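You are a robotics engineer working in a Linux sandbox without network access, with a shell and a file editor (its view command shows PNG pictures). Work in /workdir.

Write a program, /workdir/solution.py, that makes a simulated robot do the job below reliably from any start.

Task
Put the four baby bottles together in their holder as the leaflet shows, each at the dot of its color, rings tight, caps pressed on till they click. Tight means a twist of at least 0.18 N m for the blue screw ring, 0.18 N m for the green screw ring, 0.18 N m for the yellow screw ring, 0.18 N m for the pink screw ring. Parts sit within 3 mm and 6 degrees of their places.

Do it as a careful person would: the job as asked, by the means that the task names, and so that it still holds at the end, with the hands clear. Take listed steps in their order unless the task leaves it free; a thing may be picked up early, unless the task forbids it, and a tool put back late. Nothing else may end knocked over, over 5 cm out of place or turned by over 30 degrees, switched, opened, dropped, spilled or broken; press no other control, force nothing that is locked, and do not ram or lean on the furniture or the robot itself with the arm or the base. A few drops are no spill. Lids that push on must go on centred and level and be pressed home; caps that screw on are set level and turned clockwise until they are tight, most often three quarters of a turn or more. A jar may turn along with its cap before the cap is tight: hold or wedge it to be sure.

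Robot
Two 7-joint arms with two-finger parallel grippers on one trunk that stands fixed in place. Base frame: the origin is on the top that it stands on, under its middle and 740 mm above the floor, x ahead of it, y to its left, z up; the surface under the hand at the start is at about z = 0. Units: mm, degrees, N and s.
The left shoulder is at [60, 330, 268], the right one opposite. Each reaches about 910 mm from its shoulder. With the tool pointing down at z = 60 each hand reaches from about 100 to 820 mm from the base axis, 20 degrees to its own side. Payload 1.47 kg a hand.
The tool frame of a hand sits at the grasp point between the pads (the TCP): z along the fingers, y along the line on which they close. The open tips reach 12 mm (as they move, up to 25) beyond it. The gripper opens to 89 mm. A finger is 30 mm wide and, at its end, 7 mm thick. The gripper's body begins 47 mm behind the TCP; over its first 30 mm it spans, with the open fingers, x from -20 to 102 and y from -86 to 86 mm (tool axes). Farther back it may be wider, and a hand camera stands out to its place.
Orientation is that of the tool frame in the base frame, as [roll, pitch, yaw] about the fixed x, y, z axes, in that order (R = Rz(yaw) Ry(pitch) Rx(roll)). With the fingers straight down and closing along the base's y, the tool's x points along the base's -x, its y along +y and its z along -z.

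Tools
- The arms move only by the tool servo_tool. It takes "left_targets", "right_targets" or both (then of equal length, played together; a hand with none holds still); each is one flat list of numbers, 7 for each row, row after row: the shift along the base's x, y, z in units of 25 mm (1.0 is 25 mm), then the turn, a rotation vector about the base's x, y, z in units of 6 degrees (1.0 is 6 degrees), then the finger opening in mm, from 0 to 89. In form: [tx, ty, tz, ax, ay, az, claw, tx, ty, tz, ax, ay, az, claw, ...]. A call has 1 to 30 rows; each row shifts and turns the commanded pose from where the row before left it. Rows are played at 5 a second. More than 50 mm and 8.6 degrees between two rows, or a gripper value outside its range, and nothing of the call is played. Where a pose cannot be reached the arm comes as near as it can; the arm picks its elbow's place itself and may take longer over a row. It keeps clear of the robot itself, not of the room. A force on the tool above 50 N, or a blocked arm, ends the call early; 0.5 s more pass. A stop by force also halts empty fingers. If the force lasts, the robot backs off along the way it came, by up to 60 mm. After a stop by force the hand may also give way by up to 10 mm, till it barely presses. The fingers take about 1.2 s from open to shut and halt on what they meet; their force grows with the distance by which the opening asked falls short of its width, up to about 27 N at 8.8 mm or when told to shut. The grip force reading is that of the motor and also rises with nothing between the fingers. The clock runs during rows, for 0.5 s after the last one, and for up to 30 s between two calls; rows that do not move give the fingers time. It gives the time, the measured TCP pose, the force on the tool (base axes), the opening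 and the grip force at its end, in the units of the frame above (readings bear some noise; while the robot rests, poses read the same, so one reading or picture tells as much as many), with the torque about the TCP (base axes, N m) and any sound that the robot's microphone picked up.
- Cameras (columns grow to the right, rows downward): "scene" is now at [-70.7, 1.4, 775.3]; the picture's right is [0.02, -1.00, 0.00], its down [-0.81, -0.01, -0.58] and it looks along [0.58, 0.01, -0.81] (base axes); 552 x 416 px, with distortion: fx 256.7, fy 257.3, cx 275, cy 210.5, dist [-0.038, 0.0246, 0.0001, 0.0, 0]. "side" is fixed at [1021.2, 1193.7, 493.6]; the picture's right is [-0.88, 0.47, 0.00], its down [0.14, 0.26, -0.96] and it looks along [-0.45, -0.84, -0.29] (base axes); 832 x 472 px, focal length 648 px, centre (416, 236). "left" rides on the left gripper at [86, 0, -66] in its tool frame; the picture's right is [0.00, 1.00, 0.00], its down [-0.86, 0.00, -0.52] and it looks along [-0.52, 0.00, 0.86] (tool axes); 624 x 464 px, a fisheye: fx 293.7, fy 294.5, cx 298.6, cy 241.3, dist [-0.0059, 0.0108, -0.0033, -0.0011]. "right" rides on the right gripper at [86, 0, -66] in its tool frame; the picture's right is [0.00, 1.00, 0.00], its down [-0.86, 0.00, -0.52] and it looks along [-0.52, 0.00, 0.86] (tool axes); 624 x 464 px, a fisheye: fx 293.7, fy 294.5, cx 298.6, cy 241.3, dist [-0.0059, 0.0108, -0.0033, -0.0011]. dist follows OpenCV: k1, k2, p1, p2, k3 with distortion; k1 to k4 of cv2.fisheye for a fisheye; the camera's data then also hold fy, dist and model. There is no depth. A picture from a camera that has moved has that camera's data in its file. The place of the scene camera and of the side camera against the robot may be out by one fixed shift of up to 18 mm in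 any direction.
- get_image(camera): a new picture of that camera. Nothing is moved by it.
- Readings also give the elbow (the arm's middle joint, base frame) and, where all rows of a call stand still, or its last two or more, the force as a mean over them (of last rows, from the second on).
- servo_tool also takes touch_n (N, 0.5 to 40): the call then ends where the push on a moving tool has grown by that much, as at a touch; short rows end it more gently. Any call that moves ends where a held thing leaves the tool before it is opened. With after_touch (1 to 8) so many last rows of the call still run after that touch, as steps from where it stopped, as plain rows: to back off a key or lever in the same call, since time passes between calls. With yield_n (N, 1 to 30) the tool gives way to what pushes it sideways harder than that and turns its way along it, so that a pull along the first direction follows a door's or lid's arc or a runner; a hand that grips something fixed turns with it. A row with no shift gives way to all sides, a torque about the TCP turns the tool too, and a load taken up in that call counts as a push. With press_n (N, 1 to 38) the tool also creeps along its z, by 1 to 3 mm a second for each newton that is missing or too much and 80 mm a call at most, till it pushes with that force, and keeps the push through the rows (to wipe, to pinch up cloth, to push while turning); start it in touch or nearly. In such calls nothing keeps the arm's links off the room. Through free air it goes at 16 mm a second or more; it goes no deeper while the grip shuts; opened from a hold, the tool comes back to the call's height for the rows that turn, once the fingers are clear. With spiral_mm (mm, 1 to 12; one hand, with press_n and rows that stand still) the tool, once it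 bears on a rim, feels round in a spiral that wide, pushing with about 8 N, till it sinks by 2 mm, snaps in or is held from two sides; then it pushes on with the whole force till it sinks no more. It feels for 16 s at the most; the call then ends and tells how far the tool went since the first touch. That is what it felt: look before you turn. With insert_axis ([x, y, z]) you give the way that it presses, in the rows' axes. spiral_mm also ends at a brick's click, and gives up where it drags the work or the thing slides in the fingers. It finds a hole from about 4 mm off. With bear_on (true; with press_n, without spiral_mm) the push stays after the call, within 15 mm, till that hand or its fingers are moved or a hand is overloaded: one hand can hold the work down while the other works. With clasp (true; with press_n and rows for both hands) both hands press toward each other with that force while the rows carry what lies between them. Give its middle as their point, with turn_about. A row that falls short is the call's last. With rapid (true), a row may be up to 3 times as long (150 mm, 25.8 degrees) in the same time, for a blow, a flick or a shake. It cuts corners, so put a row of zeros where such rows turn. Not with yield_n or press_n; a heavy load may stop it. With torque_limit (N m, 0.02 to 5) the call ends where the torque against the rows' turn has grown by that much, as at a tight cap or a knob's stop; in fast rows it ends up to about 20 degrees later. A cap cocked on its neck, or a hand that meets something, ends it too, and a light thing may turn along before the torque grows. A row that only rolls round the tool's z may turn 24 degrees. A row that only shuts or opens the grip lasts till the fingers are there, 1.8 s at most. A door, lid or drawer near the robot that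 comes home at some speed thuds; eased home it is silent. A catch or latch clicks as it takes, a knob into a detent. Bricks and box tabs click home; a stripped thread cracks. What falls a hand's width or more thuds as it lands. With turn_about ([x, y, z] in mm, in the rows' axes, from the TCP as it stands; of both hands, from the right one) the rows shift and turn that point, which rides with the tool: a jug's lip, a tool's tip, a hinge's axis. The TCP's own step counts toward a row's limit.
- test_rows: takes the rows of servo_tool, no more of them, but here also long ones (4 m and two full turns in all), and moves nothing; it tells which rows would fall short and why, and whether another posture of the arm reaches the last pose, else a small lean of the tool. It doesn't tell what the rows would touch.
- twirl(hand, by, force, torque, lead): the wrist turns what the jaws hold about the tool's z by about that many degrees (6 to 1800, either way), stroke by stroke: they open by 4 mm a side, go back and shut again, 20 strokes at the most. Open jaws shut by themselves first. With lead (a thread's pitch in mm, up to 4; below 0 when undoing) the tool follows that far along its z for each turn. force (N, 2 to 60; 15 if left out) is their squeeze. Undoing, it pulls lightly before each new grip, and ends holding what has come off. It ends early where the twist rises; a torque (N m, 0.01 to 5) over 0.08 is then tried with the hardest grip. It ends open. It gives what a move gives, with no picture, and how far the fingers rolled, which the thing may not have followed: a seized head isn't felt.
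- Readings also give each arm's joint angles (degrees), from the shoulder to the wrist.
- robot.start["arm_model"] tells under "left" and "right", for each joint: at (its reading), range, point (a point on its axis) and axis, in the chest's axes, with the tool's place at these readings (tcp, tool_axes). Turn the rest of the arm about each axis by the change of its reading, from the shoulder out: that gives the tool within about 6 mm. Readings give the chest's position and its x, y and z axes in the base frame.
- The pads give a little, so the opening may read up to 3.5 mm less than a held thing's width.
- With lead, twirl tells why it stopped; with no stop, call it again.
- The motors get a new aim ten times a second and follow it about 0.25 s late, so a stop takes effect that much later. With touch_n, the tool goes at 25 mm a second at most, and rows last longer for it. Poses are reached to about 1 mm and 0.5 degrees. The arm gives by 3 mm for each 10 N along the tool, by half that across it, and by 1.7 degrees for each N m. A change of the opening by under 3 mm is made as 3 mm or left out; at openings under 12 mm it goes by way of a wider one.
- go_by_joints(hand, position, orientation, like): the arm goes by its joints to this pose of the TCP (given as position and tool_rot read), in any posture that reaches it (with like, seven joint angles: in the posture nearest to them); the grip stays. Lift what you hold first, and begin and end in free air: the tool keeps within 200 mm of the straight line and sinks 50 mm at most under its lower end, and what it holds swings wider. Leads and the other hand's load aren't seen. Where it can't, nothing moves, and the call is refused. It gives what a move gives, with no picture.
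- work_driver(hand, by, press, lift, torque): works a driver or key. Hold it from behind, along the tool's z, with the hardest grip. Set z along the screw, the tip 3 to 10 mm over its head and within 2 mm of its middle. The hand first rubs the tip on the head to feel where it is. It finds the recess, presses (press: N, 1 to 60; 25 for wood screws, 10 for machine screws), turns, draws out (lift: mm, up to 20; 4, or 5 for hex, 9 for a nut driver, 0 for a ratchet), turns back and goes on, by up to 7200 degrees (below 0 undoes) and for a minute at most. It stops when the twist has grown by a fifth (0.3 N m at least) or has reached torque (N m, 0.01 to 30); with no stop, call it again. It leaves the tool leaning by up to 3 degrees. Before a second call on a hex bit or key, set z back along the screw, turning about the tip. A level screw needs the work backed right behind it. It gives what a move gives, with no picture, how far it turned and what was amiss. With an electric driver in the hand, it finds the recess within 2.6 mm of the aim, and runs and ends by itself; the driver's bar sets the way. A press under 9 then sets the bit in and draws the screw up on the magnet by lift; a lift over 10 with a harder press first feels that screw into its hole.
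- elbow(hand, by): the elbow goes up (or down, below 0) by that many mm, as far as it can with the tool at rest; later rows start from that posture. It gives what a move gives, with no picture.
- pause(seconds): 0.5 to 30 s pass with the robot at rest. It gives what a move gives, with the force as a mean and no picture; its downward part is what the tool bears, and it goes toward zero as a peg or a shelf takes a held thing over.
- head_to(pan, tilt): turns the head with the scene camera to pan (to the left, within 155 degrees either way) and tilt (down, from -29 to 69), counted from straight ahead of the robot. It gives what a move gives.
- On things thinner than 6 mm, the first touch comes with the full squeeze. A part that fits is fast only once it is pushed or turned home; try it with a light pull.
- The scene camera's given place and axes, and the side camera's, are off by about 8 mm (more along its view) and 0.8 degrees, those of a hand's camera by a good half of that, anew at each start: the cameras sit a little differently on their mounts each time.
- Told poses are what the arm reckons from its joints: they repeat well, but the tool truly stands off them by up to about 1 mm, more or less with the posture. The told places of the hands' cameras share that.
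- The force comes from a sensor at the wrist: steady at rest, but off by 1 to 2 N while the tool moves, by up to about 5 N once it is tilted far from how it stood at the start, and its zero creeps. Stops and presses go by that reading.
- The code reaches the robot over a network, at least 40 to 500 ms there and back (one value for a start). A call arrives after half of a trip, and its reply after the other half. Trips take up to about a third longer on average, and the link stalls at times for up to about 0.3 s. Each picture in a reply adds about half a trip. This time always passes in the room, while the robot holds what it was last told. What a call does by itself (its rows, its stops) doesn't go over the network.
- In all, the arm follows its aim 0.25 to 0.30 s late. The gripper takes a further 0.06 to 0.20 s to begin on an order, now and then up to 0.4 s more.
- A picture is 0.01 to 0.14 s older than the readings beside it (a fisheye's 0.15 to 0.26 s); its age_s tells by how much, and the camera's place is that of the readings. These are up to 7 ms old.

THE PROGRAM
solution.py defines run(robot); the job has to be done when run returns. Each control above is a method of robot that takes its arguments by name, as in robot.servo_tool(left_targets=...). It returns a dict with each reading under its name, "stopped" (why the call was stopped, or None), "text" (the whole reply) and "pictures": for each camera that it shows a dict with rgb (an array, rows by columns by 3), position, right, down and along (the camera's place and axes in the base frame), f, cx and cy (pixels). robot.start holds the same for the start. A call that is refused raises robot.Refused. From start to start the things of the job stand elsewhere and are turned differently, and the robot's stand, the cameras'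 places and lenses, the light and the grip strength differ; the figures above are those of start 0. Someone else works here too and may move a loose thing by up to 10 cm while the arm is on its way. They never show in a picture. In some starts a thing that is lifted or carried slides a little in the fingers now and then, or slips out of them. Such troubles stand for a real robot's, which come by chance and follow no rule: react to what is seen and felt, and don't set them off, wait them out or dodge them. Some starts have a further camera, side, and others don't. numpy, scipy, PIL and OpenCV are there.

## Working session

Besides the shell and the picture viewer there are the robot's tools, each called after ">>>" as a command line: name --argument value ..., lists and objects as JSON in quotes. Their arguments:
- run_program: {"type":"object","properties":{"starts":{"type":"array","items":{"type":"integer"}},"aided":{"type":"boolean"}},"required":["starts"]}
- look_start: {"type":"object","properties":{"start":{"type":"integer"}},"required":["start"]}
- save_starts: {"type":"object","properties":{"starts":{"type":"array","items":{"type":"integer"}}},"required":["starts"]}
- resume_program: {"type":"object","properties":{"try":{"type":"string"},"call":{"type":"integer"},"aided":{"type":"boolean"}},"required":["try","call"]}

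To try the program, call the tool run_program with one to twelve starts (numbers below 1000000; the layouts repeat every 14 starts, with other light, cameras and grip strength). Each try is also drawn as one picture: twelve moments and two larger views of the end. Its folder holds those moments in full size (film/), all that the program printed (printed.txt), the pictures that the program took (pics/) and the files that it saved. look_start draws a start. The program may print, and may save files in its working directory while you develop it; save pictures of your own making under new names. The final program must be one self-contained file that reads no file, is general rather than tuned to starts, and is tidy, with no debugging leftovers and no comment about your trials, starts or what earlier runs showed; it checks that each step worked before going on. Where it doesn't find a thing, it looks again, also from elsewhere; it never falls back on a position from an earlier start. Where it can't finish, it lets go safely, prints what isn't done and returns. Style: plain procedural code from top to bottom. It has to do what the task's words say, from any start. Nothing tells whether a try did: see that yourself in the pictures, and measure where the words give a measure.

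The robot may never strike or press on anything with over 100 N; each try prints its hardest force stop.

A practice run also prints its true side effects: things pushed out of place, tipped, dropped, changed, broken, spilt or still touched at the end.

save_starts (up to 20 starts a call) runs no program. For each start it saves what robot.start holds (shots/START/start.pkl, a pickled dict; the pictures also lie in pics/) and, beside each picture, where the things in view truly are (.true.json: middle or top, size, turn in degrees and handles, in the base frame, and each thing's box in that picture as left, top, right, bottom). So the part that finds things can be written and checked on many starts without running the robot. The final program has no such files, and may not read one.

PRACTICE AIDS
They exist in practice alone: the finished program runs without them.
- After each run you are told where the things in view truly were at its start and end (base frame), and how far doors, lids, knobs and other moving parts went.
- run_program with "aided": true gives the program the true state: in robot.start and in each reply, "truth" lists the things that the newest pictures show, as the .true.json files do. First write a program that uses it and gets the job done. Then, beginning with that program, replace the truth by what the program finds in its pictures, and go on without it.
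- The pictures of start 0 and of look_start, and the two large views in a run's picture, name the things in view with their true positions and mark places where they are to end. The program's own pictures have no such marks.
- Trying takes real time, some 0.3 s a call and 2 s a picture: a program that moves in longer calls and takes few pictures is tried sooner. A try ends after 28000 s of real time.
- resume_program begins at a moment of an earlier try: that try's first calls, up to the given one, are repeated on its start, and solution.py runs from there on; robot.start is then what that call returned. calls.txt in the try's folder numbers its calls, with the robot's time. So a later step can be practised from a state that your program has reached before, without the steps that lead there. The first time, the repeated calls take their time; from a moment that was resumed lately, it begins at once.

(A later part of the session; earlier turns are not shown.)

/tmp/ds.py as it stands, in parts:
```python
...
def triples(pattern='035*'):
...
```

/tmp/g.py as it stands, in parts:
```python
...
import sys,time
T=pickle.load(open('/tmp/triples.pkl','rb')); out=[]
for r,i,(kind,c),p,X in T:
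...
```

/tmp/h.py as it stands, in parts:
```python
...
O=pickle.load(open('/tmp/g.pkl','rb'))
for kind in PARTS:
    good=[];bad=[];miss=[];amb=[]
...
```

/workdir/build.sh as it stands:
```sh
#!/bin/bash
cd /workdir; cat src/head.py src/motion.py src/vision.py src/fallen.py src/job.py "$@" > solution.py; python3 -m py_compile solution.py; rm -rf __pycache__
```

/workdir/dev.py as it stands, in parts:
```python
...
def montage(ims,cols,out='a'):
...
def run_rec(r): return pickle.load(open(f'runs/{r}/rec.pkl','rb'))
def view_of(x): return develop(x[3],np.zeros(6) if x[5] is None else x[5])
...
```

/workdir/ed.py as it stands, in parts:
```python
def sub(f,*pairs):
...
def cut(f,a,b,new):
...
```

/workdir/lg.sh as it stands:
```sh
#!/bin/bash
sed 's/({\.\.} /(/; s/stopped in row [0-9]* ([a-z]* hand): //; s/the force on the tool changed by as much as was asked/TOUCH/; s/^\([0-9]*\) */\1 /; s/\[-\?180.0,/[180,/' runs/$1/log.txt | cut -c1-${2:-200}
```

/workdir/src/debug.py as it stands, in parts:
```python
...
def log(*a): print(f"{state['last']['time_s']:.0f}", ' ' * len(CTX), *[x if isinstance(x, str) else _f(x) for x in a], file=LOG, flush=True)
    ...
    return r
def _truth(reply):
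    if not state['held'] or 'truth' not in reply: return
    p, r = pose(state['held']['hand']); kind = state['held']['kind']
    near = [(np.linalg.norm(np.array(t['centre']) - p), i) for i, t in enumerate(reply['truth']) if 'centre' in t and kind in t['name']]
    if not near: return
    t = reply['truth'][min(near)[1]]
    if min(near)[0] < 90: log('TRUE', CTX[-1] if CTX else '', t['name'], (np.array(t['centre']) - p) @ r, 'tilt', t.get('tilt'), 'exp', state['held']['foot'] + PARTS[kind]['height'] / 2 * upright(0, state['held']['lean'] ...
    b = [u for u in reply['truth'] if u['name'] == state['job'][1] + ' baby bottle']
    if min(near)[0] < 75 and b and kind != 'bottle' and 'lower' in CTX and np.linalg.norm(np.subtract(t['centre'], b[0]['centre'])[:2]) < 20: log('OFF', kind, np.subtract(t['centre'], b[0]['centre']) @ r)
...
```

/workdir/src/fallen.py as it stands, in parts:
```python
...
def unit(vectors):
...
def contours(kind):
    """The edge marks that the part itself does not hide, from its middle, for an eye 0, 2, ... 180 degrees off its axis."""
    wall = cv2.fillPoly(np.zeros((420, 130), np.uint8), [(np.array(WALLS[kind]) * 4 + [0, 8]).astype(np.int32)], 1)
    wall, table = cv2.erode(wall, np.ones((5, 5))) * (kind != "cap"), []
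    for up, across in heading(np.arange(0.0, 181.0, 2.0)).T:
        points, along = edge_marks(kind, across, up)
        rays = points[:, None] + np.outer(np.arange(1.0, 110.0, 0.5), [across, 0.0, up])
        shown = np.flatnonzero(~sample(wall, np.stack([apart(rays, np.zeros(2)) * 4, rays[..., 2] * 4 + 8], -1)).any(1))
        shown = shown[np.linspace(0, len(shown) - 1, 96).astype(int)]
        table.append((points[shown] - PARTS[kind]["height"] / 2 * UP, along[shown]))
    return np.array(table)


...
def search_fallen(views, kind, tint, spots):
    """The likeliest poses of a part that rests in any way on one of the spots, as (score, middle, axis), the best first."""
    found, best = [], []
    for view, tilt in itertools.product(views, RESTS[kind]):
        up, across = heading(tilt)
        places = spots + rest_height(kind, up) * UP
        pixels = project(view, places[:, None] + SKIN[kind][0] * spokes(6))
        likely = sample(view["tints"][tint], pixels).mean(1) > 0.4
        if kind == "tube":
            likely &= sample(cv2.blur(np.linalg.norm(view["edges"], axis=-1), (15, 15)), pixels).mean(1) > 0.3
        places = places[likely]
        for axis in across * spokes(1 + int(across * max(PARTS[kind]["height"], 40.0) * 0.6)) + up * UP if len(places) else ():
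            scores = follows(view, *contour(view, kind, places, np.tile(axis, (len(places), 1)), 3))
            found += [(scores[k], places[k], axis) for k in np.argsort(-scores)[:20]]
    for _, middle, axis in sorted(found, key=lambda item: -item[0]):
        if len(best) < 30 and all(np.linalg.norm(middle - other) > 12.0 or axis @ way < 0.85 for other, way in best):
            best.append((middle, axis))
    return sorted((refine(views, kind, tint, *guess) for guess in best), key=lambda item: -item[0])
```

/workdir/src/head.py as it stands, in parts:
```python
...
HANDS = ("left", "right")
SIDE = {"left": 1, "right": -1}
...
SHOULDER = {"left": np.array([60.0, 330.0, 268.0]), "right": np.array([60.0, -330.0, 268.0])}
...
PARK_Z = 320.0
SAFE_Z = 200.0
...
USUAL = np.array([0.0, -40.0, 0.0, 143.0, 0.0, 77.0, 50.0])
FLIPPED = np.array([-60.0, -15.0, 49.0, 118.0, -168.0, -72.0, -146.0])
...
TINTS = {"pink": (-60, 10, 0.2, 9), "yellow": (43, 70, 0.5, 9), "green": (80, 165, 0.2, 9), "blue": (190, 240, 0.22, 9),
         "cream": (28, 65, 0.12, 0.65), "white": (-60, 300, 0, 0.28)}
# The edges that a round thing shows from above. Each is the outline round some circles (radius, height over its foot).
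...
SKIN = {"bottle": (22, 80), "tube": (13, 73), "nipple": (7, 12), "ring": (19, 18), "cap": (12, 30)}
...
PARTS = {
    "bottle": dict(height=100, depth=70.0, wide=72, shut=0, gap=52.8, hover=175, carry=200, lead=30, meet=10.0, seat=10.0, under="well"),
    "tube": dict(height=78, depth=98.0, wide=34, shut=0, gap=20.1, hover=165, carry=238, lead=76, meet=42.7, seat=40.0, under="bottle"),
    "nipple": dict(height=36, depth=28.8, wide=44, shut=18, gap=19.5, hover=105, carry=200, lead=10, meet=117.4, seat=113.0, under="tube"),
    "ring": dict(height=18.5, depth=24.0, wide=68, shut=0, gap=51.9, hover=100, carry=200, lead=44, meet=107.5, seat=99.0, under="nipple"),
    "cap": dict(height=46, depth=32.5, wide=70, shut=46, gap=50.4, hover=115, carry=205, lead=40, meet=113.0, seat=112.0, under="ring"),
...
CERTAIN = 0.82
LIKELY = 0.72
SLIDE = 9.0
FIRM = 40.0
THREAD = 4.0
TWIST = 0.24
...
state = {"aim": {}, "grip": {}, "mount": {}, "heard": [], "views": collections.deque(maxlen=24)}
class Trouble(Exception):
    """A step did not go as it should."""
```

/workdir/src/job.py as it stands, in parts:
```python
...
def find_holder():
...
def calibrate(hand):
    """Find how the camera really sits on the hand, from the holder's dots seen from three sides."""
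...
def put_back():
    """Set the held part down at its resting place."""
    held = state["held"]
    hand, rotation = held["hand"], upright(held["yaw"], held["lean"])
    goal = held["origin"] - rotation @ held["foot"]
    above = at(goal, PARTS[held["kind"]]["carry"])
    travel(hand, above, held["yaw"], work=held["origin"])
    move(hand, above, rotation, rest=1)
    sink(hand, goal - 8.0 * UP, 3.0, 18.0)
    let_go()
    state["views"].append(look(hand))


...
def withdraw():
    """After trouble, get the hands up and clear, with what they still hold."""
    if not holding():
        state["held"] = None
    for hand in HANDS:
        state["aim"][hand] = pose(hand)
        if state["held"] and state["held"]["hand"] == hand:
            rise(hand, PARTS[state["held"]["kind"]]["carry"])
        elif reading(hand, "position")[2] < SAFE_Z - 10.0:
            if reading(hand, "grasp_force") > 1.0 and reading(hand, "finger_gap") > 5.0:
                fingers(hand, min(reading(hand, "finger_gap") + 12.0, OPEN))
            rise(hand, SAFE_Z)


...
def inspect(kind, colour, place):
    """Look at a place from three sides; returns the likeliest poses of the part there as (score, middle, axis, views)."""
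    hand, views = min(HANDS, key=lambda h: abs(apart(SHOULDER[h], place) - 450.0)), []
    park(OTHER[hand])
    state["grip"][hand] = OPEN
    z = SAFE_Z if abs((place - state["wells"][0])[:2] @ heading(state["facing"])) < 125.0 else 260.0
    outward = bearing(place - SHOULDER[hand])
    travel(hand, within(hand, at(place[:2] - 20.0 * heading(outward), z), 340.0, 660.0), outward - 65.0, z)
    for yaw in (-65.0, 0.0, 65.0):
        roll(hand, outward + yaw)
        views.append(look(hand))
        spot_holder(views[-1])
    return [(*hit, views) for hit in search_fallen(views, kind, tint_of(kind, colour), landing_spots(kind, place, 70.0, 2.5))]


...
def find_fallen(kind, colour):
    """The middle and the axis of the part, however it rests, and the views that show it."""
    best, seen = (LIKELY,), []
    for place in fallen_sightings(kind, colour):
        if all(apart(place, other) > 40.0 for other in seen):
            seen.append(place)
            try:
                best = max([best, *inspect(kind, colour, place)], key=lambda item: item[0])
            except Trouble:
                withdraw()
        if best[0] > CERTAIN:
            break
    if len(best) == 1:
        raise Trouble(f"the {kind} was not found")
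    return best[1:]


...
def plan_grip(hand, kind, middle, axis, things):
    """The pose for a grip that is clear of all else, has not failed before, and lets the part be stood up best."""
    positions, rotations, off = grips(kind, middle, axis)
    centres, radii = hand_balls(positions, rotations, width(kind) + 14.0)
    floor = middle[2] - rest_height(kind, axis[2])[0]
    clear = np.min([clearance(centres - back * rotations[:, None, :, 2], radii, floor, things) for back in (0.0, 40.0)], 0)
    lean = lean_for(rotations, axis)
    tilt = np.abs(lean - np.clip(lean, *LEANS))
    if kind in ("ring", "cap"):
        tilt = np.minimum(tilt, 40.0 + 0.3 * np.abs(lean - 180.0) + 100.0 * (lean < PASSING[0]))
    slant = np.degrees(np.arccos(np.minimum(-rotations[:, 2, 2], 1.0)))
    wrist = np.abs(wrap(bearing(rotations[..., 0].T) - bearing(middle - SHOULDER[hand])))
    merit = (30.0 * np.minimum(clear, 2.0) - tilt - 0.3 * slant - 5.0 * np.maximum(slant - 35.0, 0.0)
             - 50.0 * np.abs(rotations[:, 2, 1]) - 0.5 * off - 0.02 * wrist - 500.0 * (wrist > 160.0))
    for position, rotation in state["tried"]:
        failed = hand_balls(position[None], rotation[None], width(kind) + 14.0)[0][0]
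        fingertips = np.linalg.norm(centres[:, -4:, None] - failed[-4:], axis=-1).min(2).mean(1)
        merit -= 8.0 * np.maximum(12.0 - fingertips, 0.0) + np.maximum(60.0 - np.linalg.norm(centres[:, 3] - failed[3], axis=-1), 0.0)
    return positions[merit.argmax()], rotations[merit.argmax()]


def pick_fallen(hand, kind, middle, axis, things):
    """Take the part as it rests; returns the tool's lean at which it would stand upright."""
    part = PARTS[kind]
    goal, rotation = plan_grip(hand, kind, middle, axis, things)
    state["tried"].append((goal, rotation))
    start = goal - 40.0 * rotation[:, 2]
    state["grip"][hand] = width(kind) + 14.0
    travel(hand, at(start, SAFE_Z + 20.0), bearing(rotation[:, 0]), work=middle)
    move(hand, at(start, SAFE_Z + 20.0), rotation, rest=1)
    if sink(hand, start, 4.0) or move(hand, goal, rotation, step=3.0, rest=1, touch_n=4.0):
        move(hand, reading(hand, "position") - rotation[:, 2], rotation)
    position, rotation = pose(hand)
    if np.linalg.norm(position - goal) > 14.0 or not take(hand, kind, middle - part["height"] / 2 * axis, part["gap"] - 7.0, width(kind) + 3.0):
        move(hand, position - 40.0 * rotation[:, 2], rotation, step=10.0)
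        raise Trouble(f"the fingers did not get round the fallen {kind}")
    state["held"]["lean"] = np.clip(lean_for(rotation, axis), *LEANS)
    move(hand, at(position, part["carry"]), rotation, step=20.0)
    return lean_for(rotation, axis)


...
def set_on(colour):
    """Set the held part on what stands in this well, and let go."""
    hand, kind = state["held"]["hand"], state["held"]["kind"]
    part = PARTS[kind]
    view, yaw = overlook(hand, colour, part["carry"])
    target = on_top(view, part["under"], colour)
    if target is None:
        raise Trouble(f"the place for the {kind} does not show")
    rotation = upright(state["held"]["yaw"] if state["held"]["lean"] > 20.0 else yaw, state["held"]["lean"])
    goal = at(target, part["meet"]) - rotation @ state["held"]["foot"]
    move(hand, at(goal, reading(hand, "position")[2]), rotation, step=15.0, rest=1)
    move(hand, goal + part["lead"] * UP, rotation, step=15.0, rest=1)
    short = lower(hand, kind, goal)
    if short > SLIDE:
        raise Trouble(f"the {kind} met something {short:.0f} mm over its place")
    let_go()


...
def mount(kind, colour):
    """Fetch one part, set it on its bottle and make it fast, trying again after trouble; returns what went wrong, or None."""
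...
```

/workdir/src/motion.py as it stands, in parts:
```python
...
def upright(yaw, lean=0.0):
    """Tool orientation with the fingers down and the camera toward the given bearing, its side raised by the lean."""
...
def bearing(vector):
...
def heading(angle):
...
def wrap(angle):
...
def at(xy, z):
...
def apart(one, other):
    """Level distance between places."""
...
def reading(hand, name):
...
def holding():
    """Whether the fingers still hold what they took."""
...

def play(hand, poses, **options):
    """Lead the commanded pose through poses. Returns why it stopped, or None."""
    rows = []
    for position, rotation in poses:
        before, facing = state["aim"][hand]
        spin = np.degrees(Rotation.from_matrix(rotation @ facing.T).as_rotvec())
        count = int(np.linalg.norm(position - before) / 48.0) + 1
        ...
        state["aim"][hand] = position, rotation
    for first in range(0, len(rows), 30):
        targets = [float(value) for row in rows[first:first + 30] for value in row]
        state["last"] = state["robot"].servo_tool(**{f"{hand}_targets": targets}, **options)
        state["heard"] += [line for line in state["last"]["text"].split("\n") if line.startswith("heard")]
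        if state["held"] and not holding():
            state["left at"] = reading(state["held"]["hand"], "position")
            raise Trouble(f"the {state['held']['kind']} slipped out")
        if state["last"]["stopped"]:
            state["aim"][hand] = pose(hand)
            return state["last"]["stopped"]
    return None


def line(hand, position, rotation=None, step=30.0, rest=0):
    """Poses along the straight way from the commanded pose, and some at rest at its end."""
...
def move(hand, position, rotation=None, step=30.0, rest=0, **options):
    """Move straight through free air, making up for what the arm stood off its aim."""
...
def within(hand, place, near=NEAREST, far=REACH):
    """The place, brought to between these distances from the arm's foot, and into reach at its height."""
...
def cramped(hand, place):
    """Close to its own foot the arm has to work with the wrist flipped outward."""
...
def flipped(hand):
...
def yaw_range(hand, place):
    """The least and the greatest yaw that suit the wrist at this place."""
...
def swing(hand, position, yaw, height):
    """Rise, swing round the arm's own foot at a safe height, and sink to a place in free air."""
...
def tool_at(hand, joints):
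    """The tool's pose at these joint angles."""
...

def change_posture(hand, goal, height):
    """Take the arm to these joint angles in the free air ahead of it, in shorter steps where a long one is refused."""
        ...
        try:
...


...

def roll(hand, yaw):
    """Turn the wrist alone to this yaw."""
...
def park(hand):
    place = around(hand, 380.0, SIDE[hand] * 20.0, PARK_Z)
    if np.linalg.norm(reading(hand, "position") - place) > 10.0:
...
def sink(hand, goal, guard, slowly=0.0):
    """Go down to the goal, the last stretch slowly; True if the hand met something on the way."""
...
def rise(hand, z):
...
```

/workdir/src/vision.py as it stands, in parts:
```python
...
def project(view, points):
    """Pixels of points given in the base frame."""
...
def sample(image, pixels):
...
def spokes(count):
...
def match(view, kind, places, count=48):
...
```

>>> run_program --starts '[183]' --aided true

```text
start 183: the program ran to its end; ended at 54 s after 22 calls; force stops 0; side effects: none; picture: runs/037_start183/film.png
truly, at the start (base frame, mm): bottle holder middle [417.0, -18.0, 16.0], turned 91.0 degrees; blue baby bottle middle [471.0, -303.0, 60.0], turned 90.0 degrees; vent tube middle [564.0, -411.0, 52.0], turned 90.0 degrees; rubber nipple middle [546.0, 226.0, 28.0], turned 90.0 degrees; green baby bottle middle [388.0, -352.0, 60.0], turned 90.0 degrees; vent tube middle [564.0, -355.0, 52.0], turned 90.0 degrees; rubber nipple middle [546.0, 310.0, 28.0], turned 90.0 degrees; yellow baby bottle middle [387.0, -260.0, 60.0], turned 90.0 degrees; vent tube middle [563.0, -299.0, 52.0], turned 90.0 degrees; rubber nipple middle [546.0, 394.0, 28.0], turned 90.0 degrees; pink baby bottle middle [472.0, -395.0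, 60.0], turned 90.0 degrees; vent tube middle [563.0, -243.0, 52.0], turned 90.0 degrees; rubber nipple middle [546.0, 478.0, 28.0], turned 90.0 degrees; blue screw ring middle [462.0, 394.0, 19.0], turned 90.0 degrees; blue bottle cap middle [376.0, 310.0, 33.0], turned 90.0 degrees; green screw ring middle [462.0, 226.0, 19.0], turned 90.0 degrees
truly, at the end (base frame, mm): bottle holder middle [417.0, -18.0, 16.0], turned 91.0 degrees; blue baby bottle middle [471.0, -303.0, 60.0], turned 90.0 degrees; vent tube middle [564.0, -411.0, 52.0], turned 90.0 degrees; rubber nipple middle [546.0, 226.0, 28.0], turned 90.0 degrees; green baby bottle middle [388.0, -352.0, 60.0], turned 90.0 degrees; vent tube middle [564.0, -355.0, 52.0], turned 90.0 degrees; rubber nipple middle [546.0, 310.0, 28.0], turned 90.0 degrees; yellow baby bottle middle [387.0, -260.0, 60.0], turned 90.0 degrees; vent tube middle [563.0, -299.0, 52.0], turned 90.0 degrees; rubber nipple middle [546.0, 394.0, 28.0], turned 90.0 degrees; pink baby bottle middle [472.0, -395.0, 60.0], turned 90.0 degrees; vent tube middle [563.0, -243.0, 52.0], turned 90.0 degrees; rubber nipple middle [546.0, 478.0, 28.0], turned 90.0 degrees; blue screw ring middle [462.0, 394.0, 19.0], turned 90.0 degrees; blue bottle cap middle [376.0, 310.0, 33.0], turned 90.0 degrees; green screw ring middle [462.0, 226.0, 19.0], turned 90.0 degrees
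1 dq [-0.6  0.1  0.6  0.1  0.2 -0.2  0. ] q [-20. -19.   0. 121.  -0.  78. -20.] sag -0 0 None []
r [ 417. -460.  320.] 0 0 dt 3.4 err [-0.4 -0.1  0.1] 0.3 dq [ 2.1 -0.  -1.9  0.1 -0.4  0.   0.5] q [-20. -19.   0. 121.  -0.  78. -20.] sag 0 3 None []
r [400.   0. 240.] 30 0 dt 2.8 err [ 0.6 -0.6 -0.2] 0.2 dq [-8.5  0.2  8.3 -0.3  0.   0.3 -0.2] q [ 44.   0.   0. 114.  -0.  65.  14.] sag 0 4 None []
r [ 546. -400.  200.] 0 0 dt 2.6 err [ 0.4  0.6 -0.1] 0.3 dq [ 3.   0.2 -3.1 -0.3  0.5  0.3 -0.5] q [ -8.   6.   0. 115.  -0.  59.  -8.] sag 0 0 None []
r [380. 130. 200.] 0 0 dt 2.8 err [ 0.7 -0.3  0.2] 0.2 dq [-1.2  0.1  1.3 -0.2 -0.4  0.3  0.1] q [55. 19.  0. 98. -0. 64. 55.] sag 0 2 None []
r [ 365. -260.  200.] 0 0 dt 1.9 err [ 0.4 -1.   0.2] 0.2 dq [-0.3 -0.1  0.1  0.1  0.  -0.2 -0.2] q [ 13. -30.   0. 149.  -0.  60.  13.] sag 0 26 None []
r [ 365. -260.  200.] 60 0 dt 2.8 err [ 0.1 -0.5 -0.2] 0.1 dq [ 0.5  0.  -0.5  0.1 -0.4 -0.1  0.3] q [ 13. -30.   0. 149.  -0.  60. -47.] sag -0 0 None []
r [530.   0. 200.] 90 0 dt 1.9 err [ 0.   0.7 -0.9] 0.2 dq [-1.9  0.1  2.2 -0.  -0.7  0.   0.3] q [ 35.  21.   0.  94.  -0.  65. -55.] sag 0 29 None []
r [530.   0. 200.] 90 60 dt 2.4 err [-0.1 -0.3 -0.3] 0.2 dq [-2.5  0.   2.8  0.1 -0.5 -0.7  0.2] q [  19.   15.    0.  118.   78.   57. -124.] sag -18 0 None []
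r [ 410. -150.  238.] 90 60 dt 1.4 err [-0.5 -0.1 -0.2] 0.1 dq [ 1.  -0.1 -1.   0.2 -0.1 -0.3 -0. ] q [  -2.  -14.    0.  145.   65.   73. -127.] sag 0 9 None []
r [ 410. -150.  238.] 0 0 dt 3.8 err [ 0.  -0.2  0. ] 0.2 dq [-1.4  0.2  1.2 -0.2  0.5  0.2 -0.6] q [ 27. -15.   0. 131.  -0.  64.  27.] sag -26 0 None []
r [ 417. -460.  320.] 0 0 dt 2.6 err [ 0.2  1.  -1. ] 0.2 dq [ 1.1  0.1 -0.8  0.1 -0.3  0.   0.3] q [-20. -19.   0. 121.  -0.  78. -20.] sag -0 0 None []
time_s: 53.8
left_position: [417.8, 459.4, 319.6]
left_tool_rot: [-180.0, 0.0, 0.1]
left_ft_force: [0.0, -0.4, 0.1]
left_moment: [0.06, -0.01, -0.01]
left_finger_gap: 88.8
left_grasp_force: 0.0
left_joint angles: [-20.6, -19.2, 0.6, 121.3, 0.2, 77.9, -20.0]
left_elbow: [16.1, 313.1, 562.1]
right_position: [417.2, -459.0, 319.0]
right_tool_rot: [-180.0, 0.2, 0.1]
right_ft_force: [-0.5, 0.1, 0.2]
right_moment: [-0.01, -0.07, -0.01]
right_finger_gap: 88.8
right_grasp_force: 0.0
right_joint angles: [-18.9, -19.2, -0.8, 121.3, -0.3, 78.1, -19.7]
right_elbow: [16.1, -314.8, 562.1]
chest position: [0.1, -0.1, 267.9]
chest axes: [[1.0, 0.0, 0.0], [0.0, 1.0, 0.0], [0.0, 0.0, 1.0]]
head pan, tilt: [0.1, 55.1]
```

```bash
cd /workdir && ./lg.sh 036_start181 200 | awk '$1>=521 && $1<=535' | grep "look\|SF"; ./lg.sh 036_start184 200 | awk '$1>=543 && $1<=560' | grep "look\|SF"; cat > /tmp/q.py <<'EOF'
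from dev import *
import re
ims=[]
def looks(r,t):
    L=[(int(l.split()[0]),int(l.split()[2])) for l in open(f'runs/{r}/log.txt') if re.match(r'\d+ +look',l)]
    return [i for tt,i in L if tt<=t][-3:]
for r,t,p in (('036_start181',534,(455,-249,20)),('036_start180',729,(471,-4,23)),('036_start187',880,(295,114,28))):
    R=run_rec(r)
    for i in looks(r,t):
        v=view_of(R[i]); c=project(v,np.array(p,float)); s=2.2
        im=cv2.warpAffine(v['told']['rgb'],np.array([[s,0,170-s*c[0]],[0,s,150-s*c[1]]]),(340,300),flags=cv2.INTER_CUBIC)
        ims.append(np.clip(im*(235./max(60,np.percentile(im,99))),0,255).astype(np.uint8)[...,::-1].copy())
montage(ims,3)
EOF
./py /tmp/q.py
```

```text
524 look 83 right [340.6,-132.4,200.0] q [13.0,-24.0,20.0,144.0,10.0,60.0,39.0]
528 look 84 right [436.7,-224.1,200.6] q [-1.0,-14.0,16.0,135.0,4.0,58.0,62.0]
531 look 85 right [437.1,-224.0,200.4] q [6.0,-13.0,10.0,136.0,2.0,57.0,-2.0]
534 look 86 right [437.1,-224.1,200.4] q [13.0,-13.0,2.0,136.0,1.0,57.0,-66.0]
534 SF 3 tube 0.66 [424.1,-228.5,25.3] t101 0.55 [457.2,-239.5,23.3] t97 true () cpu3
545 look 69 right [352.8,-139.9,200.3] q [33.0,-22.0,-0.0,143.0,-0.0,59.0,39.0]
549 look 70 right [388.7,-167.1,199.4] q [25.0,-18.0,1.0,140.0,0.0,58.0,64.0]
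551 look 71 right [388.4,-166.6,199.4] q [36.0,-18.0,-9.0,140.0,-3.0,58.0,2.0]
553 look 72 right [388.9,-166.4,200.0] q [46.0,-19.0,-19.0,140.0,-7.0,58.0,-60.0]
553 SF 3 tube 0.58 [408.3,-90.3,29.3] t96 0.52 [405.5,-108.3,23.3] t96 true () cpu4
```

View /workdir/v/a.png

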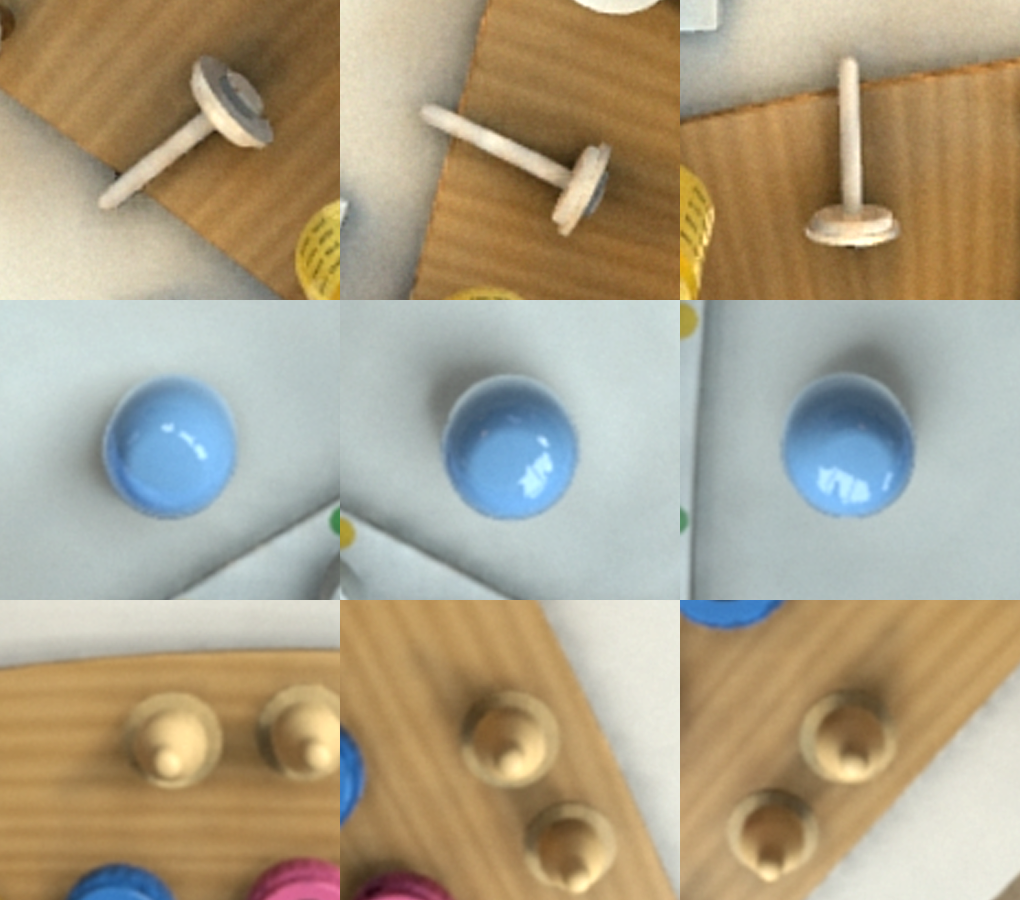

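```bash
cd /workdir && cat > /tmp/ds2.py <<'EOF'
from dev import *
out=[]
for r in sorted(glob.glob('runs/036*')):
    R=run_rec(os.path.basename(r)); i=0; seen=set()
    while i<len(R)-2:
        if all(x[0] and x[0][-1]=='inspect' for x in R[i:i+3]) and np.ptp([x[4][0][:2] for x in R[i:i+3]],axis=0).max()<8:
            p=R[i+1][4][0]+20*R[i+1][4][1][:,0]; key=(R[i][1],*np.round(p[:2]/12).tolist())
            if key not in seen and R[i][1][0] in('tube','cap'): out.append((os.path.basename(r),i,R[i][1],p,R[i:i+3])); seen.add(key)
            i+=3
        else: i+=1
T=[t for t in pickle.load(open('/tmp/triples.pkl','rb')) if t[2][0] in ('tube','cap')]
pickle.dump(T+out,open('/tmp/triples2.pkl','wb')); print(len(T),len(out))
EOF
./py /tmp/ds2.py; cat > /tmp/e4.py <<'EOF'
from ed import *
sub('src/head.py',('"white": (-60, 300, 0, 0.28)}','"white": (-60, 300, 0, 0.28), "pale": (-60, 300, 0, 0.55)}'))
sub('src/fallen.py',
('''np.ones((5, 5))) * (kind != "cap"), []''','np.ones((5, 5))), []'),
('''    found, best = [], []
''','''    found, best = [], []
    tint, core = ("pale", 2.0) if kind == "tube" else (tint, SKIN[kind][0])
'''),
('''        pixels = project(view, places[:, None] + SKIN[kind][0] * spokes(6))
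        likely = sample(view["tints"][tint], pixels).mean(1) > 0.4
        if kind == "tube":
            likely &= sample(cv2.blur(np.linalg.norm(view["edges"], axis=-1), (15, 15)), pixels).mean(1) > 0.3
        places = places[likely]
''','''        likely = sample(view["tints"][tint], project(view, places[:, None] + core * spokes(6))).mean(1) > 0.4
        if kind == "tube":
            busy = cv2.blur(np.linalg.norm(view["edges"], axis=-1), (15, 15))
            likely &= sample(busy, project(view, places[:, None] + SKIN[kind][0] * spokes(6))).mean(1) > 0.3
        places = places[likely]
'''))
s=open('/tmp/g.py').read().replace('triples.pkl','triples2.pkl').replace('g.pkl','g2.pkl'); open('/tmp/g2.py','w').write(s)
s=open('/tmp/h.py').read().replace('g.pkl','g2.pkl').replace('in PARTS','in ("tube","cap")'); open('/tmp/h2.py','w').write(s)
EOF
./py /tmp/e4.py; time ./py /tmp/g2.py; ./py /tmp/h2.py
```

```text
71 66
Still running in the background as job /tmp/bash_jobs.1000/76b713ff662d (pid 9341).
```

```bash
cd /workdir && cat > /tmp/e5.py <<'EOF'
from ed import *
M='src/motion.py'
cut(M,'def change_posture','def roll(','''def by_joints(hand, position, rotation, joints):
    """Go to a pose in the posture nearest to these joint angles; False if the robot refuses."""
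    angles = Rotation.from_matrix(rotation).as_euler("xyz", degrees=True)
    try:
        stopped = note(state["robot"].go_by_joints(hand=hand, position=position.tolist(), orientation=angles.tolist(), like=joints.tolist()))
    except state["robot"].Refused:
        return False
    state["aim"][hand] = position, rotation
    if stopped:
        raise Trouble(f"the {hand} hand did not get to {position.round()}: {stopped}")
    return True


def glide(hand, position, rotation):
    """Go through free air to a pose with the elbow upright over the arm's line; False if that cannot be done."""
    def misses(free):
        place, facing = tool_at(hand, np.insert(free, 2, 0.0))
        return np.concatenate([place - position, 200.0 * Rotation.from_matrix(facing @ rotation.T).as_rotvec()])

    outward = bearing(position - SHOULDER[hand])
    best = least_squares(misses, [-SIDE[hand] * outward, 0.0, 120.0, 0.0, 60.0, SIDE[hand] * wrap(bearing(rotation[:, 0]) - outward)])
    return not flipped(hand) and by_joints(hand, position, rotation, np.insert(best.x, 2, 0.0))


def change_posture(hand, goal, height):
    """Take the arm to these joint angles in the free air ahead of it, in shorter steps where a long one is refused."""
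    position, rotation = tool_at(hand, goal)
    swing(hand, position, bearing(rotation[:, 0]), height)
    start, share, step = reading(hand, "joint angles"), 0.0, 0.125 if carrying(hand) else 1.0
    while share < 1.0:
        joints = start + (goal - start) * min(share + step, 1.0)
        if by_joints(hand, *tool_at(hand, joints), joints):
            share += step
        elif step > 0.02:
            step /= 2.0
        else:
            raise Trouble(f"the {hand} arm could not change its posture")


def travel(hand, position, yaw, height=SAFE_Z, work=None):
    """Bring the hand to a position, in the posture for the place where it is to work, its elbow not sticking out."""
    flip = cramped(hand, position if work is None else work)
    if not flipped(hand) and not carrying(hand):
        rise(hand, height)
        if abs(reading(hand, "joint angles")[2]) > 40.0:
            note(state["robot"].elbow(hand=hand, by=150.0))
    if flipped(hand) != flip:
        change_posture(hand, FLIPPED if flip else USUAL, height)
    above = within(hand, at(position, max(position[2], height)))
    if flip or carrying(hand) or not glide(hand, above, upright(yaw)) or position[2] < height:
        swing(hand, within(hand, position), yaw, height)


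def tilt_to(hand, position, rotation):
    """Bring the tool to a pose close by that may lean far."""
    if rotation[2, 2] < -0.99 or not glide(hand, position, rotation):
        move(hand, position, rotation, step=15.0, rest=1)


''')
sub(M,('''def play(hand, poses, **options):''','''def carrying(hand):
    return bool(state["held"]) and state["held"]["hand"] == hand


def note(reply):
    """Keep the readings and sounds of a call, and see that nothing was lost in it. Returns why it stopped, or None."""
    state["last"] = reply
    state["heard"] += [line for line in reply["text"].split("\\n") if line.startswith("heard")]
    if state["held"] and not holding():
        state["left at"] = reading(state["held"]["hand"], "position")
        raise Trouble(f"the {state['held']['kind']} slipped out")
    return reply["stopped"]


def play(hand, poses, **options):'''),
('''        state["last"] = state["robot"].servo_tool(**{f"{hand}_targets": targets}, **options)
        state["heard"] += [line for line in state["last"]["text"].split("\\n") if line.startswith("heard")]
        if state["held"] and not holding():
            state["left at"] = reading(state["held"]["hand"], "position")
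            raise Trouble(f"the {state['held']['kind']} slipped out")
        if state["last"]["stopped"]:
''','''        if note(state["robot"].servo_tool(**{f"{hand}_targets": targets}, **options)):
'''),
('SIDE[hand] * 20.0, PARK_Z','SIDE[hand] * 14.0, PARK_Z'))
J='src/job.py'
sub(J,('''    move(hand, above, rotation, rest=1)
    sink(hand, goal - 8.0''','''    tilt_to(hand, above, rotation)
    sink(hand, goal - 8.0'''),
('''        if state["held"] and state["held"]["hand"] == hand:
''','''        if carrying(hand):
'''),
('''    move(hand, at(start, SAFE_Z + 20.0), rotation, rest=1)
''','''    tilt_to(hand, at(start, SAFE_Z + 20.0), rotation)
'''),
('''    move(hand, at(goal, reading(hand, "position")[2]), rotation, step=15.0, rest=1)
''','''    tilt_to(hand, at(goal, reading(hand, "position")[2]), rotation)
'''),
('''    goal = at(target, part["meet"]) - rotation @ state["held"]["foot"]
''','''    by_flange = kind == "tube" and state["held"]["gap"] > 30.0
    goal = at(target, part["meet"] + FLANGE_DROP * by_flange) - rotation @ state["held"]["foot"]
'''),
('''    z = SAFE_Z if abs((place - state["wells"][0])[:2] @ heading(state["facing"])) < 125.0 else 260.0
    outward = bearing(place - SHOULDER[hand])
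    travel(hand, within(hand, at(place[:2] - 20.0 * heading(outward), z), 340.0, 660.0), outward - 65.0, z)
''','''    outward, holder = bearing(place - SHOULDER[hand]), state["wells"].mean(0)[:2]
    offset = place[:2] - 20.0 * heading(outward) - holder
    z = SAFE_Z if abs(offset @ heading(state["facing"])) < 140.0 else 260.0
    above = within(hand, at(holder + unit(offset) * min(np.linalg.norm(offset), 400.0), z), 340.0, 660.0)
    travel(hand, above, outward - 65.0, z)
'''),
('''        if best[0] > CERTAIN:
''','''        if best[0] > (LIKELY if place is state["left at"] else CERTAIN):
'''),
('''    wrist = np.abs(wrap(bearing(rotations[..., 0].T) - bearing(middle - SHOULDER[hand])))
''','''    least, most = yaw_range(hand, middle)
    wrist = np.abs(wrap(bearing(rotations[..., 0].T) - (least + most) / 2))
    twisted = wrist > (most - least) / 2 + (0.0 if cramped(hand, middle) else 70.0)
'''),
('500.0 * (wrist > 160.0)','500.0 * twisted'))
sub('src/head.py',('SLIDE = 9.0\n','SLIDE = 9.0\nFLANGE_DROP = 13.0\n'))
sub('src/debug.py',('def _truth(reply):','''_note = note
def note(reply):
    if 'leant' in reply['text'] and CTX and CTX[-1] == 'by_joints' or 'heard' in reply['text'] and CTX and CTX[-1] == 'by_joints': log('.joints', ' '.join(x for x in reply['text'].split('\\n') if 'leant' in x or 'heard' in x))
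    return _note(reply)
_bj = by_joints
def by_joints(hand, position, rotation, joints):
    CTX.append('by_joints')
    try: r = _bj(hand, position, rotation, joints)
    finally: CTX.pop()
    if not r: log('REFUSED', hand, position, joints)
    return r
def _truth(reply):'''))
EOF
./py /tmp/e5.py && ./build.sh src/debug.py; cat /tmp/bash_jobs.1000/76b713ff662d/stdout
```

```text
71 66
```

```bash
cat /tmp/bash_jobs.1000/76b713ff662d/stdout /tmp/bash_jobs.1000/76b713ff662d/stderr
```

```text
71 66
== tube
good 0.61/t81 0.69/t10 0.70/t6 0.84/t2 0.86/t8 0.89/t84 0.91/t5 0.91/t81 0.92/t13 0.92/t74 0.93/t8 0.93/t88 0.95/t76 0.96/t84 0.97/t3 0.99/t3 1.01/t8 1.07/t7 1.07/t8 1.09/t76 1.09/t9 1.12/t84 1.12/t85 1.13/t83 1.15/t2 1.15/t75 1.15/t76 1.15/t8 1.18/t77 1.18/t77 1.19/t73 1.21/t3 1.32/t77
bad 0.99/t11/z51/w306 0.78/t80/z16/w108 0.77/t6/z77/w3 0.75/t70/z20/w60 0.72/t84/z17/w121 0.72/t81/z14/w439 0.71/t96/z27/w185 0.71/t76/z13/w63 0.71/t5/z77/w2 0.71/t13/z76/w7 0.69/t99/z34/w121 0.69/t81/z15/w174 0.69/t80/z18/w161 0.69/t76/z12/w60 0.68/t87/z20/w272 0.68/t82/z23/w23 0.67/t97/z35/w166 0.67/t84/z17/w23 0.67/t78/z18/w61 0.66/t90/z22/w590 0.66/t69/z19/w60 0.64/t99/z37/w177 0.64/t96/z25/w208 0.64/t94/z29/w144 0.64/t89/z19/w37 0.64/t74/z22/w77 0.63/t96/z31/w35 0.63/t96/z27/w69 0.63/t96/z23/w39 0.63/t79/z14/w150 0.63/t124/z36/w184 0.63/t100/z25/w103 0.62/t96/z36/w142 0.62/t92/z20/w143 0.62/t89/z19/w37 0.62/t87/z18/w42 0.62/t87/z18/w37 0.62/t8/z77/w5 0.62/t76/z18/w285 0.62/t6/z78/w3 0.62/t13/z77/w7 0.61/t97/z34/w41 0.61/t94/z27/w30 0.61/t178/z46/w174 0.60/t80/z16/w158 0.60/t7/z77/w4 0.59/t83/z16/w289 0.59/t82/z18/w36 0.59/t80/z15/w37 0.59/t79/z26/w174 0.58/t89/z19/w271 0.58/t81/z21/w32 0.58/t110/z30/w129 0.57/t97/z25/w30 0.57/t96/z29/w39 0.57/t90/z20/w40 0.57/t88/z29/w119 0.57/t87/z19/w139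 0.57/t68/z17/w66 0.57/t67/z22/w58 0.57/t102/z29/w37 0.56/t97/z34/w547 0.56/t97/z30/w34 0.56/t93/z33/w37 0.56/t88/z21/w276 0.56/t84/z24/w35 0.56/t79/z18/w255 0.56/t101/z29/w75 0.55/t88/z27/w281
amb ['165:174 0.60/t115 vs 0.00 true t77 d24', '165:215 0.91/t87 vs 0.00 true t77 d10', '183:87 0.81/t100 vs 0.61 true t77 d15', '187:65 0.33/t16 vs 0.00 true t180 d25']
miss []
== cap
good 0.77/t8 0.81/t4 0.86/t154 0.87/t144 0.87/t4 0.89/t22 0.89/t4 0.90/t5 0.93/t176 0.93/t31 0.93/t5 0.95/t177 0.96/t171 0.97/t141 0.99/t174 0.99/t177 1.00/t177 1.02/t139 1.02/t178 1.02/t178 1.04/t177 1.05/t177 1.10/t178 1.12/t140 1.14/t140
bad 0.97/t178/z23/w32 0.78/t7/z25/w312 0.76/t30/z32/w138 0.74/t28/z32/w121 0.74/t20/z32/w129 0.73/t8/z26/w126 0.72/t7/z26/w125 0.71/t29/z32/w265 0.71/t173/z24/w191 0.71/t11/z32/w194 0.68/t19/z31/w188 0.67/t79/z41/w68 0.66/t6/z29/w122 0.60/t124/z28/w97 0.58/t93/z25/w30 0.56/t160/z24/w33
amb ['161:237 0.90/t148 vs 0.77 true t0 d12', '162:91 0.88/t89 vs 0.87 true t141 d2', '183:166 0.66/t89 vs 0.00 true t154 d19']
miss []

real	11m11.117s
user	10m51.599s
sys	0m3.532s
```

```bash
cd /workdir && cat > /tmp/e6.py <<'EOF'
from ed import *
sub('src/fallen.py',
('''        shown = np.flatnonzero(~sample(wall, np.stack([apart(rays, np.zeros(2)) * 4, rays[..., 2] * 4 + 8], -1)).any(1))
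''','''        hidden = sample(wall, np.stack([apart(rays, np.zeros(2)) * 4, rays[..., 2] * 4 + 8], -1)).any(1)
        shown = np.flatnonzero(~hidden | (kind == "cap" and up < 0.6))
'''))
sub('src/job.py',('if best[0] > (LIKELY if place is state["left at"] else CERTAIN):','if best[0] > (LIKELY if place is state["left at"] and not state["tried"] else CERTAIN):'))
EOF
./py /tmp/e6.py; cat > /tmp/drop4.py <<'EOF'

WANTED = lambda kind, colour: colour == 'blue' and kind != 'bottle' or (kind, colour) in (('tube', 'pink'), ('cap', 'pink'))
def assemble():
    find_holder()
    for hand in HANDS[::-1]: calibrate(hand)
    for kind, following in zip(PARTS, [*PARTS, None][1:]):
        for colour in ('blue', 'pink'):
            if state['next'][colour] == kind:
                wrong = mount(kind, colour); log('RESULT', kind, colour, str(wrong))
                if not wrong: state['next'][colour] = following
EOF
./build.sh src/debug.py
```

```text
(no output)
```

>>> run_program --starts '[189,197,201]'

```text
start 189: the program ran to its end; ended at 96 s after 64 calls; force stops 0; side effects: none; picture: runs/038_start189/film.png
truly, at the start (base frame, mm): bottle holder middle [411.0, -1.0, 16.0], turned 96.0 degrees; blue baby bottle middle [456.0, -306.0, 60.0], turned 90.0 degrees; vent tube middle [549.0, -413.0, 52.0], turned 90.0 degrees; rubber nipple middle [546.0, 226.0, 28.0], turned 90.0 degrees; green baby bottle middle [373.0, -355.0, 60.0], turned 90.0 degrees; vent tube middle [549.0, -357.0, 52.0], turned 90.0 degrees; rubber nipple middle [546.0, 310.0, 28.0], turned 90.0 degrees; yellow baby bottle middle [372.0, -263.0, 60.0], turned 90.0 degrees; vent tube middle [548.0, -301.0, 52.0], turned 90.0 degrees; rubber nipple middle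 [546.0, 394.0, 28.0], turned 90.0 degrees; pink baby bottle middle [457.0, -398.0, 60.0], turned 90.0 degrees; vent tube middle [548.0, -245.0, 52.0], turned 90.0 degrees; rubber nipple middle [546.0, 478.0, 28.0], turned 90.0 degrees; blue screw ring middle [462.0, 394.0, 19.0], turned 90.0 degrees; blue bottle cap middle [376.0, 310.0, 33.0], turned 90.0 degrees; green screw ring middle [462.0, 226.0, 19.0], turned 90.0 degrees
truly, at the end (base frame, mm): bottle holder middle [411.0, -1.0, 16.0], turned 96.0 degrees; blue baby bottle middle [456.0, -306.0, 60.0], turned 90.0 degrees; vent tube middle [549.0, -413.0, 52.0], turned 90.0 degrees; rubber nipple middle [546.0, 226.0, 28.0], turned 90.0 degrees; green baby bottle middle [373.0, -355.0, 60.0], turned 90.0 degrees; vent tube middle [549.0, -357.0, 52.0], turned 90.0 degrees; rubber nipple middle [546.0, 310.0, 28.0], turned 90.0 degrees; yellow baby bottle middle [372.0, -263.0, 60.0], turned 90.0 degrees; vent tube middle [548.0, -301.0, 52.0], turned 90.0 degrees; rubber nipple middle [546.0, 394.0, 28.0], turned 90.0 degrees; pink baby bottle middle [457.0, -398.0, 60.0], turned 90.0 degrees; vent tube middle [548.0, -245.0, 52.0], turned 90.0 degrees; rubber nipple middle [546.0, 478.0, 28.0], turned 90.0 degrees; blue screw ring middle [462.0, 394.0, 19.0], turned 90.0 degrees; blue bottle cap middle [376.0, 310.0, 33.0], turned 90.0 degrees; green screw ring middle [462.0, 226.0, 19.0], turned 90.0 degrees
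stopped: the right camera could not be calibrated
not done: the pink bottle, from its bottle on
not done: the yellow bottle, from its bottle on
not done: the green bottle, from its bottle on
not done: the blue bottle, from its bottle on

start 197: the program ran to its end; ended at 1224 s after 710 calls; force stops 1, the hardest at 53 N; side effects: none; picture: runs/038_start197/film.png
truly, at the start (base frame, mm): bottle holder middle [417.0, -18.0, 16.0], turned 91.0 degrees; blue baby bottle middle [472.0, -303.0, 60.0], turned 90.0 degrees; vent tube middle [564.0, -411.0, 52.0], turned 90.0 degrees; rubber nipple middle [546.0, 226.0, 28.0], turned 90.0 degrees; green baby bottle middle [388.0, -351.0, 60.0], turned 90.0 degrees; vent tube middle [564.0, -355.0, 52.0], turned 90.0 degrees; rubber nipple middle [546.0, 310.0, 28.0], turned 90.0 degrees; yellow baby bottle middle [387.0, -259.0, 60.0], turned 90.0 degrees; vent tube middle [564.0, -299.0, 52.0], turned 90.0 degrees; rubber nipple middle [546.0, 394.0, 28.0], turned 90.0 degrees; pink baby bottle middle [472.0, -395.0, 60.0], turned 90.0 degrees; vent tube middle [563.0, -243.0, 52.0], turned 90.0 degrees; rubber nipple middle [546.0, 478.0, 28.0], turned 90.0 degrees; blue screw ring middle [462.0, 394.0, 19.0], turned 90.0 degrees; blue bottle cap middle [376.0, 310.0, 33.0], turned 90.0 degrees; green screw ring middle [462.0, 226.0, 19.0], turned 90.0 degrees
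truly, at the end (base frame, mm): bottle holder middle [418.0, -18.0, 16.0], turned 91.0 degrees; blue baby bottle middle [414.0, -145.0, 60.0], turned 85.0 degrees; vent tube middle [410.0, 25.0, 79.0], turned 85.0 degrees; rubber nipple middle [414.0, -146.0, 131.0], turned 83.0 degrees; green baby bottle middle [413.0, -61.0, 60.0], turned 87.0 degrees; vent tube middle [414.0, -145.0, 79.0], turned 87.0 degrees; rubber nipple middle [409.0, 109.0, 131.0], turned 89.0 degrees; yellow baby bottle middle [410.0, 25.0, 60.0], turned 86.0 degrees; vent tube middle [409.0, 109.0, 79.0], turned 85.0 degrees; rubber nipple middle [413.0, -61.0, 131.0], turned 89.0 degrees; pink baby bottle middle [409.0, 109.0, 60.0], turned 85.0 degrees; vent tube middle [413.0, -61.0, 79.0], turned 88.0 degrees; rubber nipple middle [410.0, 25.0, 131.0], turned 83.0 degrees; blue screw ring middle [414.0, -145.0, 109.0], turned 79.0 degrees; blue bottle cap middle [414.0, -145.0, 135.0], turned 91.0 degrees; green screw ring middle [413.0, -61.0, 109.0], turned 74.0 degrees

start 201: the program ran to its end; ended at 3740 s after 2084 calls; force stops 0; side effects: baby bottle pink on the floor; picture: runs/038_start201/film.png
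truly, at the start (base frame, mm): bottle holder middle [198.0, -252.0, 16.0], turned 90.0 degrees; blue baby bottle middle [223.0, -549.0, 60.0], turned 86.0 degrees; vent tube middle [307.0, -663.0, 52.0], turned 86.0 degrees; rubber nipple middle [296.0, -24.0, 28.0], turned 90.0 degrees; green baby bottle middle [136.0, -591.0, 60.0], turned 86.0 degrees; vent tube middle [311.0, -607.0, 52.0], turned 86.0 degrees; rubber nipple middle [296.0, 60.0, 28.0], turned 90.0 degrees; yellow baby bottle middle [142.0, -499.0, 60.0], turned 86.0 degrees; vent tube middle [315.0, -551.0, 52.0], turned 86.0 degrees; rubber nipple middle [296.0, 144.0, 28.0], turned 90.0 degrees; pink baby bottle middle [217.0, -640.0, 60.0], turned 86.0 degrees; vent tube middle [319.0, -495.0, 52.0], turned 86.0 degrees; rubber nipple middle [296.0, 228.0, 28.0], turned 90.0 degrees; blue screw ring middle [212.0, 144.0, 19.0], turned 90.0 degrees; blue bottle cap middle [126.0, 60.0, 33.0], turned 90.0 degrees; green screw ring middle [212.0, -24.0, 19.0], turned 90.0 degrees
truly, at the end (base frame, mm): bottle holder middle [199.0, -252.0, 16.0], turned 90.0 degrees; blue baby bottle middle [193.0, -380.0, 60.0], turned 40.0 degrees; vent tube middle [307.0, -662.0, 52.0], turned 86.0 degrees; rubber nipple middle [193.0, -380.0, 131.0], turned 38.0 degrees; green baby bottle middle [192.0, -295.0, 60.0], turned 81.0 degrees; vent tube middle [312.0, -606.0, 52.0], turned 86.0 degrees; rubber nipple middle [304.0, -252.0, 118.0], turned 90.0 degrees; yellow baby bottle middle [305.0, -252.0, 50.0], turned -47.0 degrees; vent tube middle [193.0, -295.0, 79.0], turned 77.0 degrees; rubber nipple middle [297.0, 145.0, 28.0], turned 88.0 degrees; pink baby bottle middle [543.0, -320.0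, -713.0], turned 128.0 degrees; vent tube middle [193.0, -380.0, 79.0], turned 36.0 degrees; rubber nipple middle [296.0, 228.0, 28.0], turned 90.0 degrees; blue screw ring middle [193.0, -380.0, 109.0], turned 33.0 degrees; blue bottle cap middle [193.0, -380.0, 135.0], turned 45.0 degrees; green screw ring middle [212.0, -24.0, 19.0], turned 90.0 degrees
pink bottle: the bottle was not found
yellow bottle: the bottle could not be stood up
green bottle: the left hand did not get to [ 160. -291.  200.]: out of reach
not done: the pink bottle, from its bottle on
not done: the yellow bottle, from its bottle on
not done: the green bottle, from its nipple on
```

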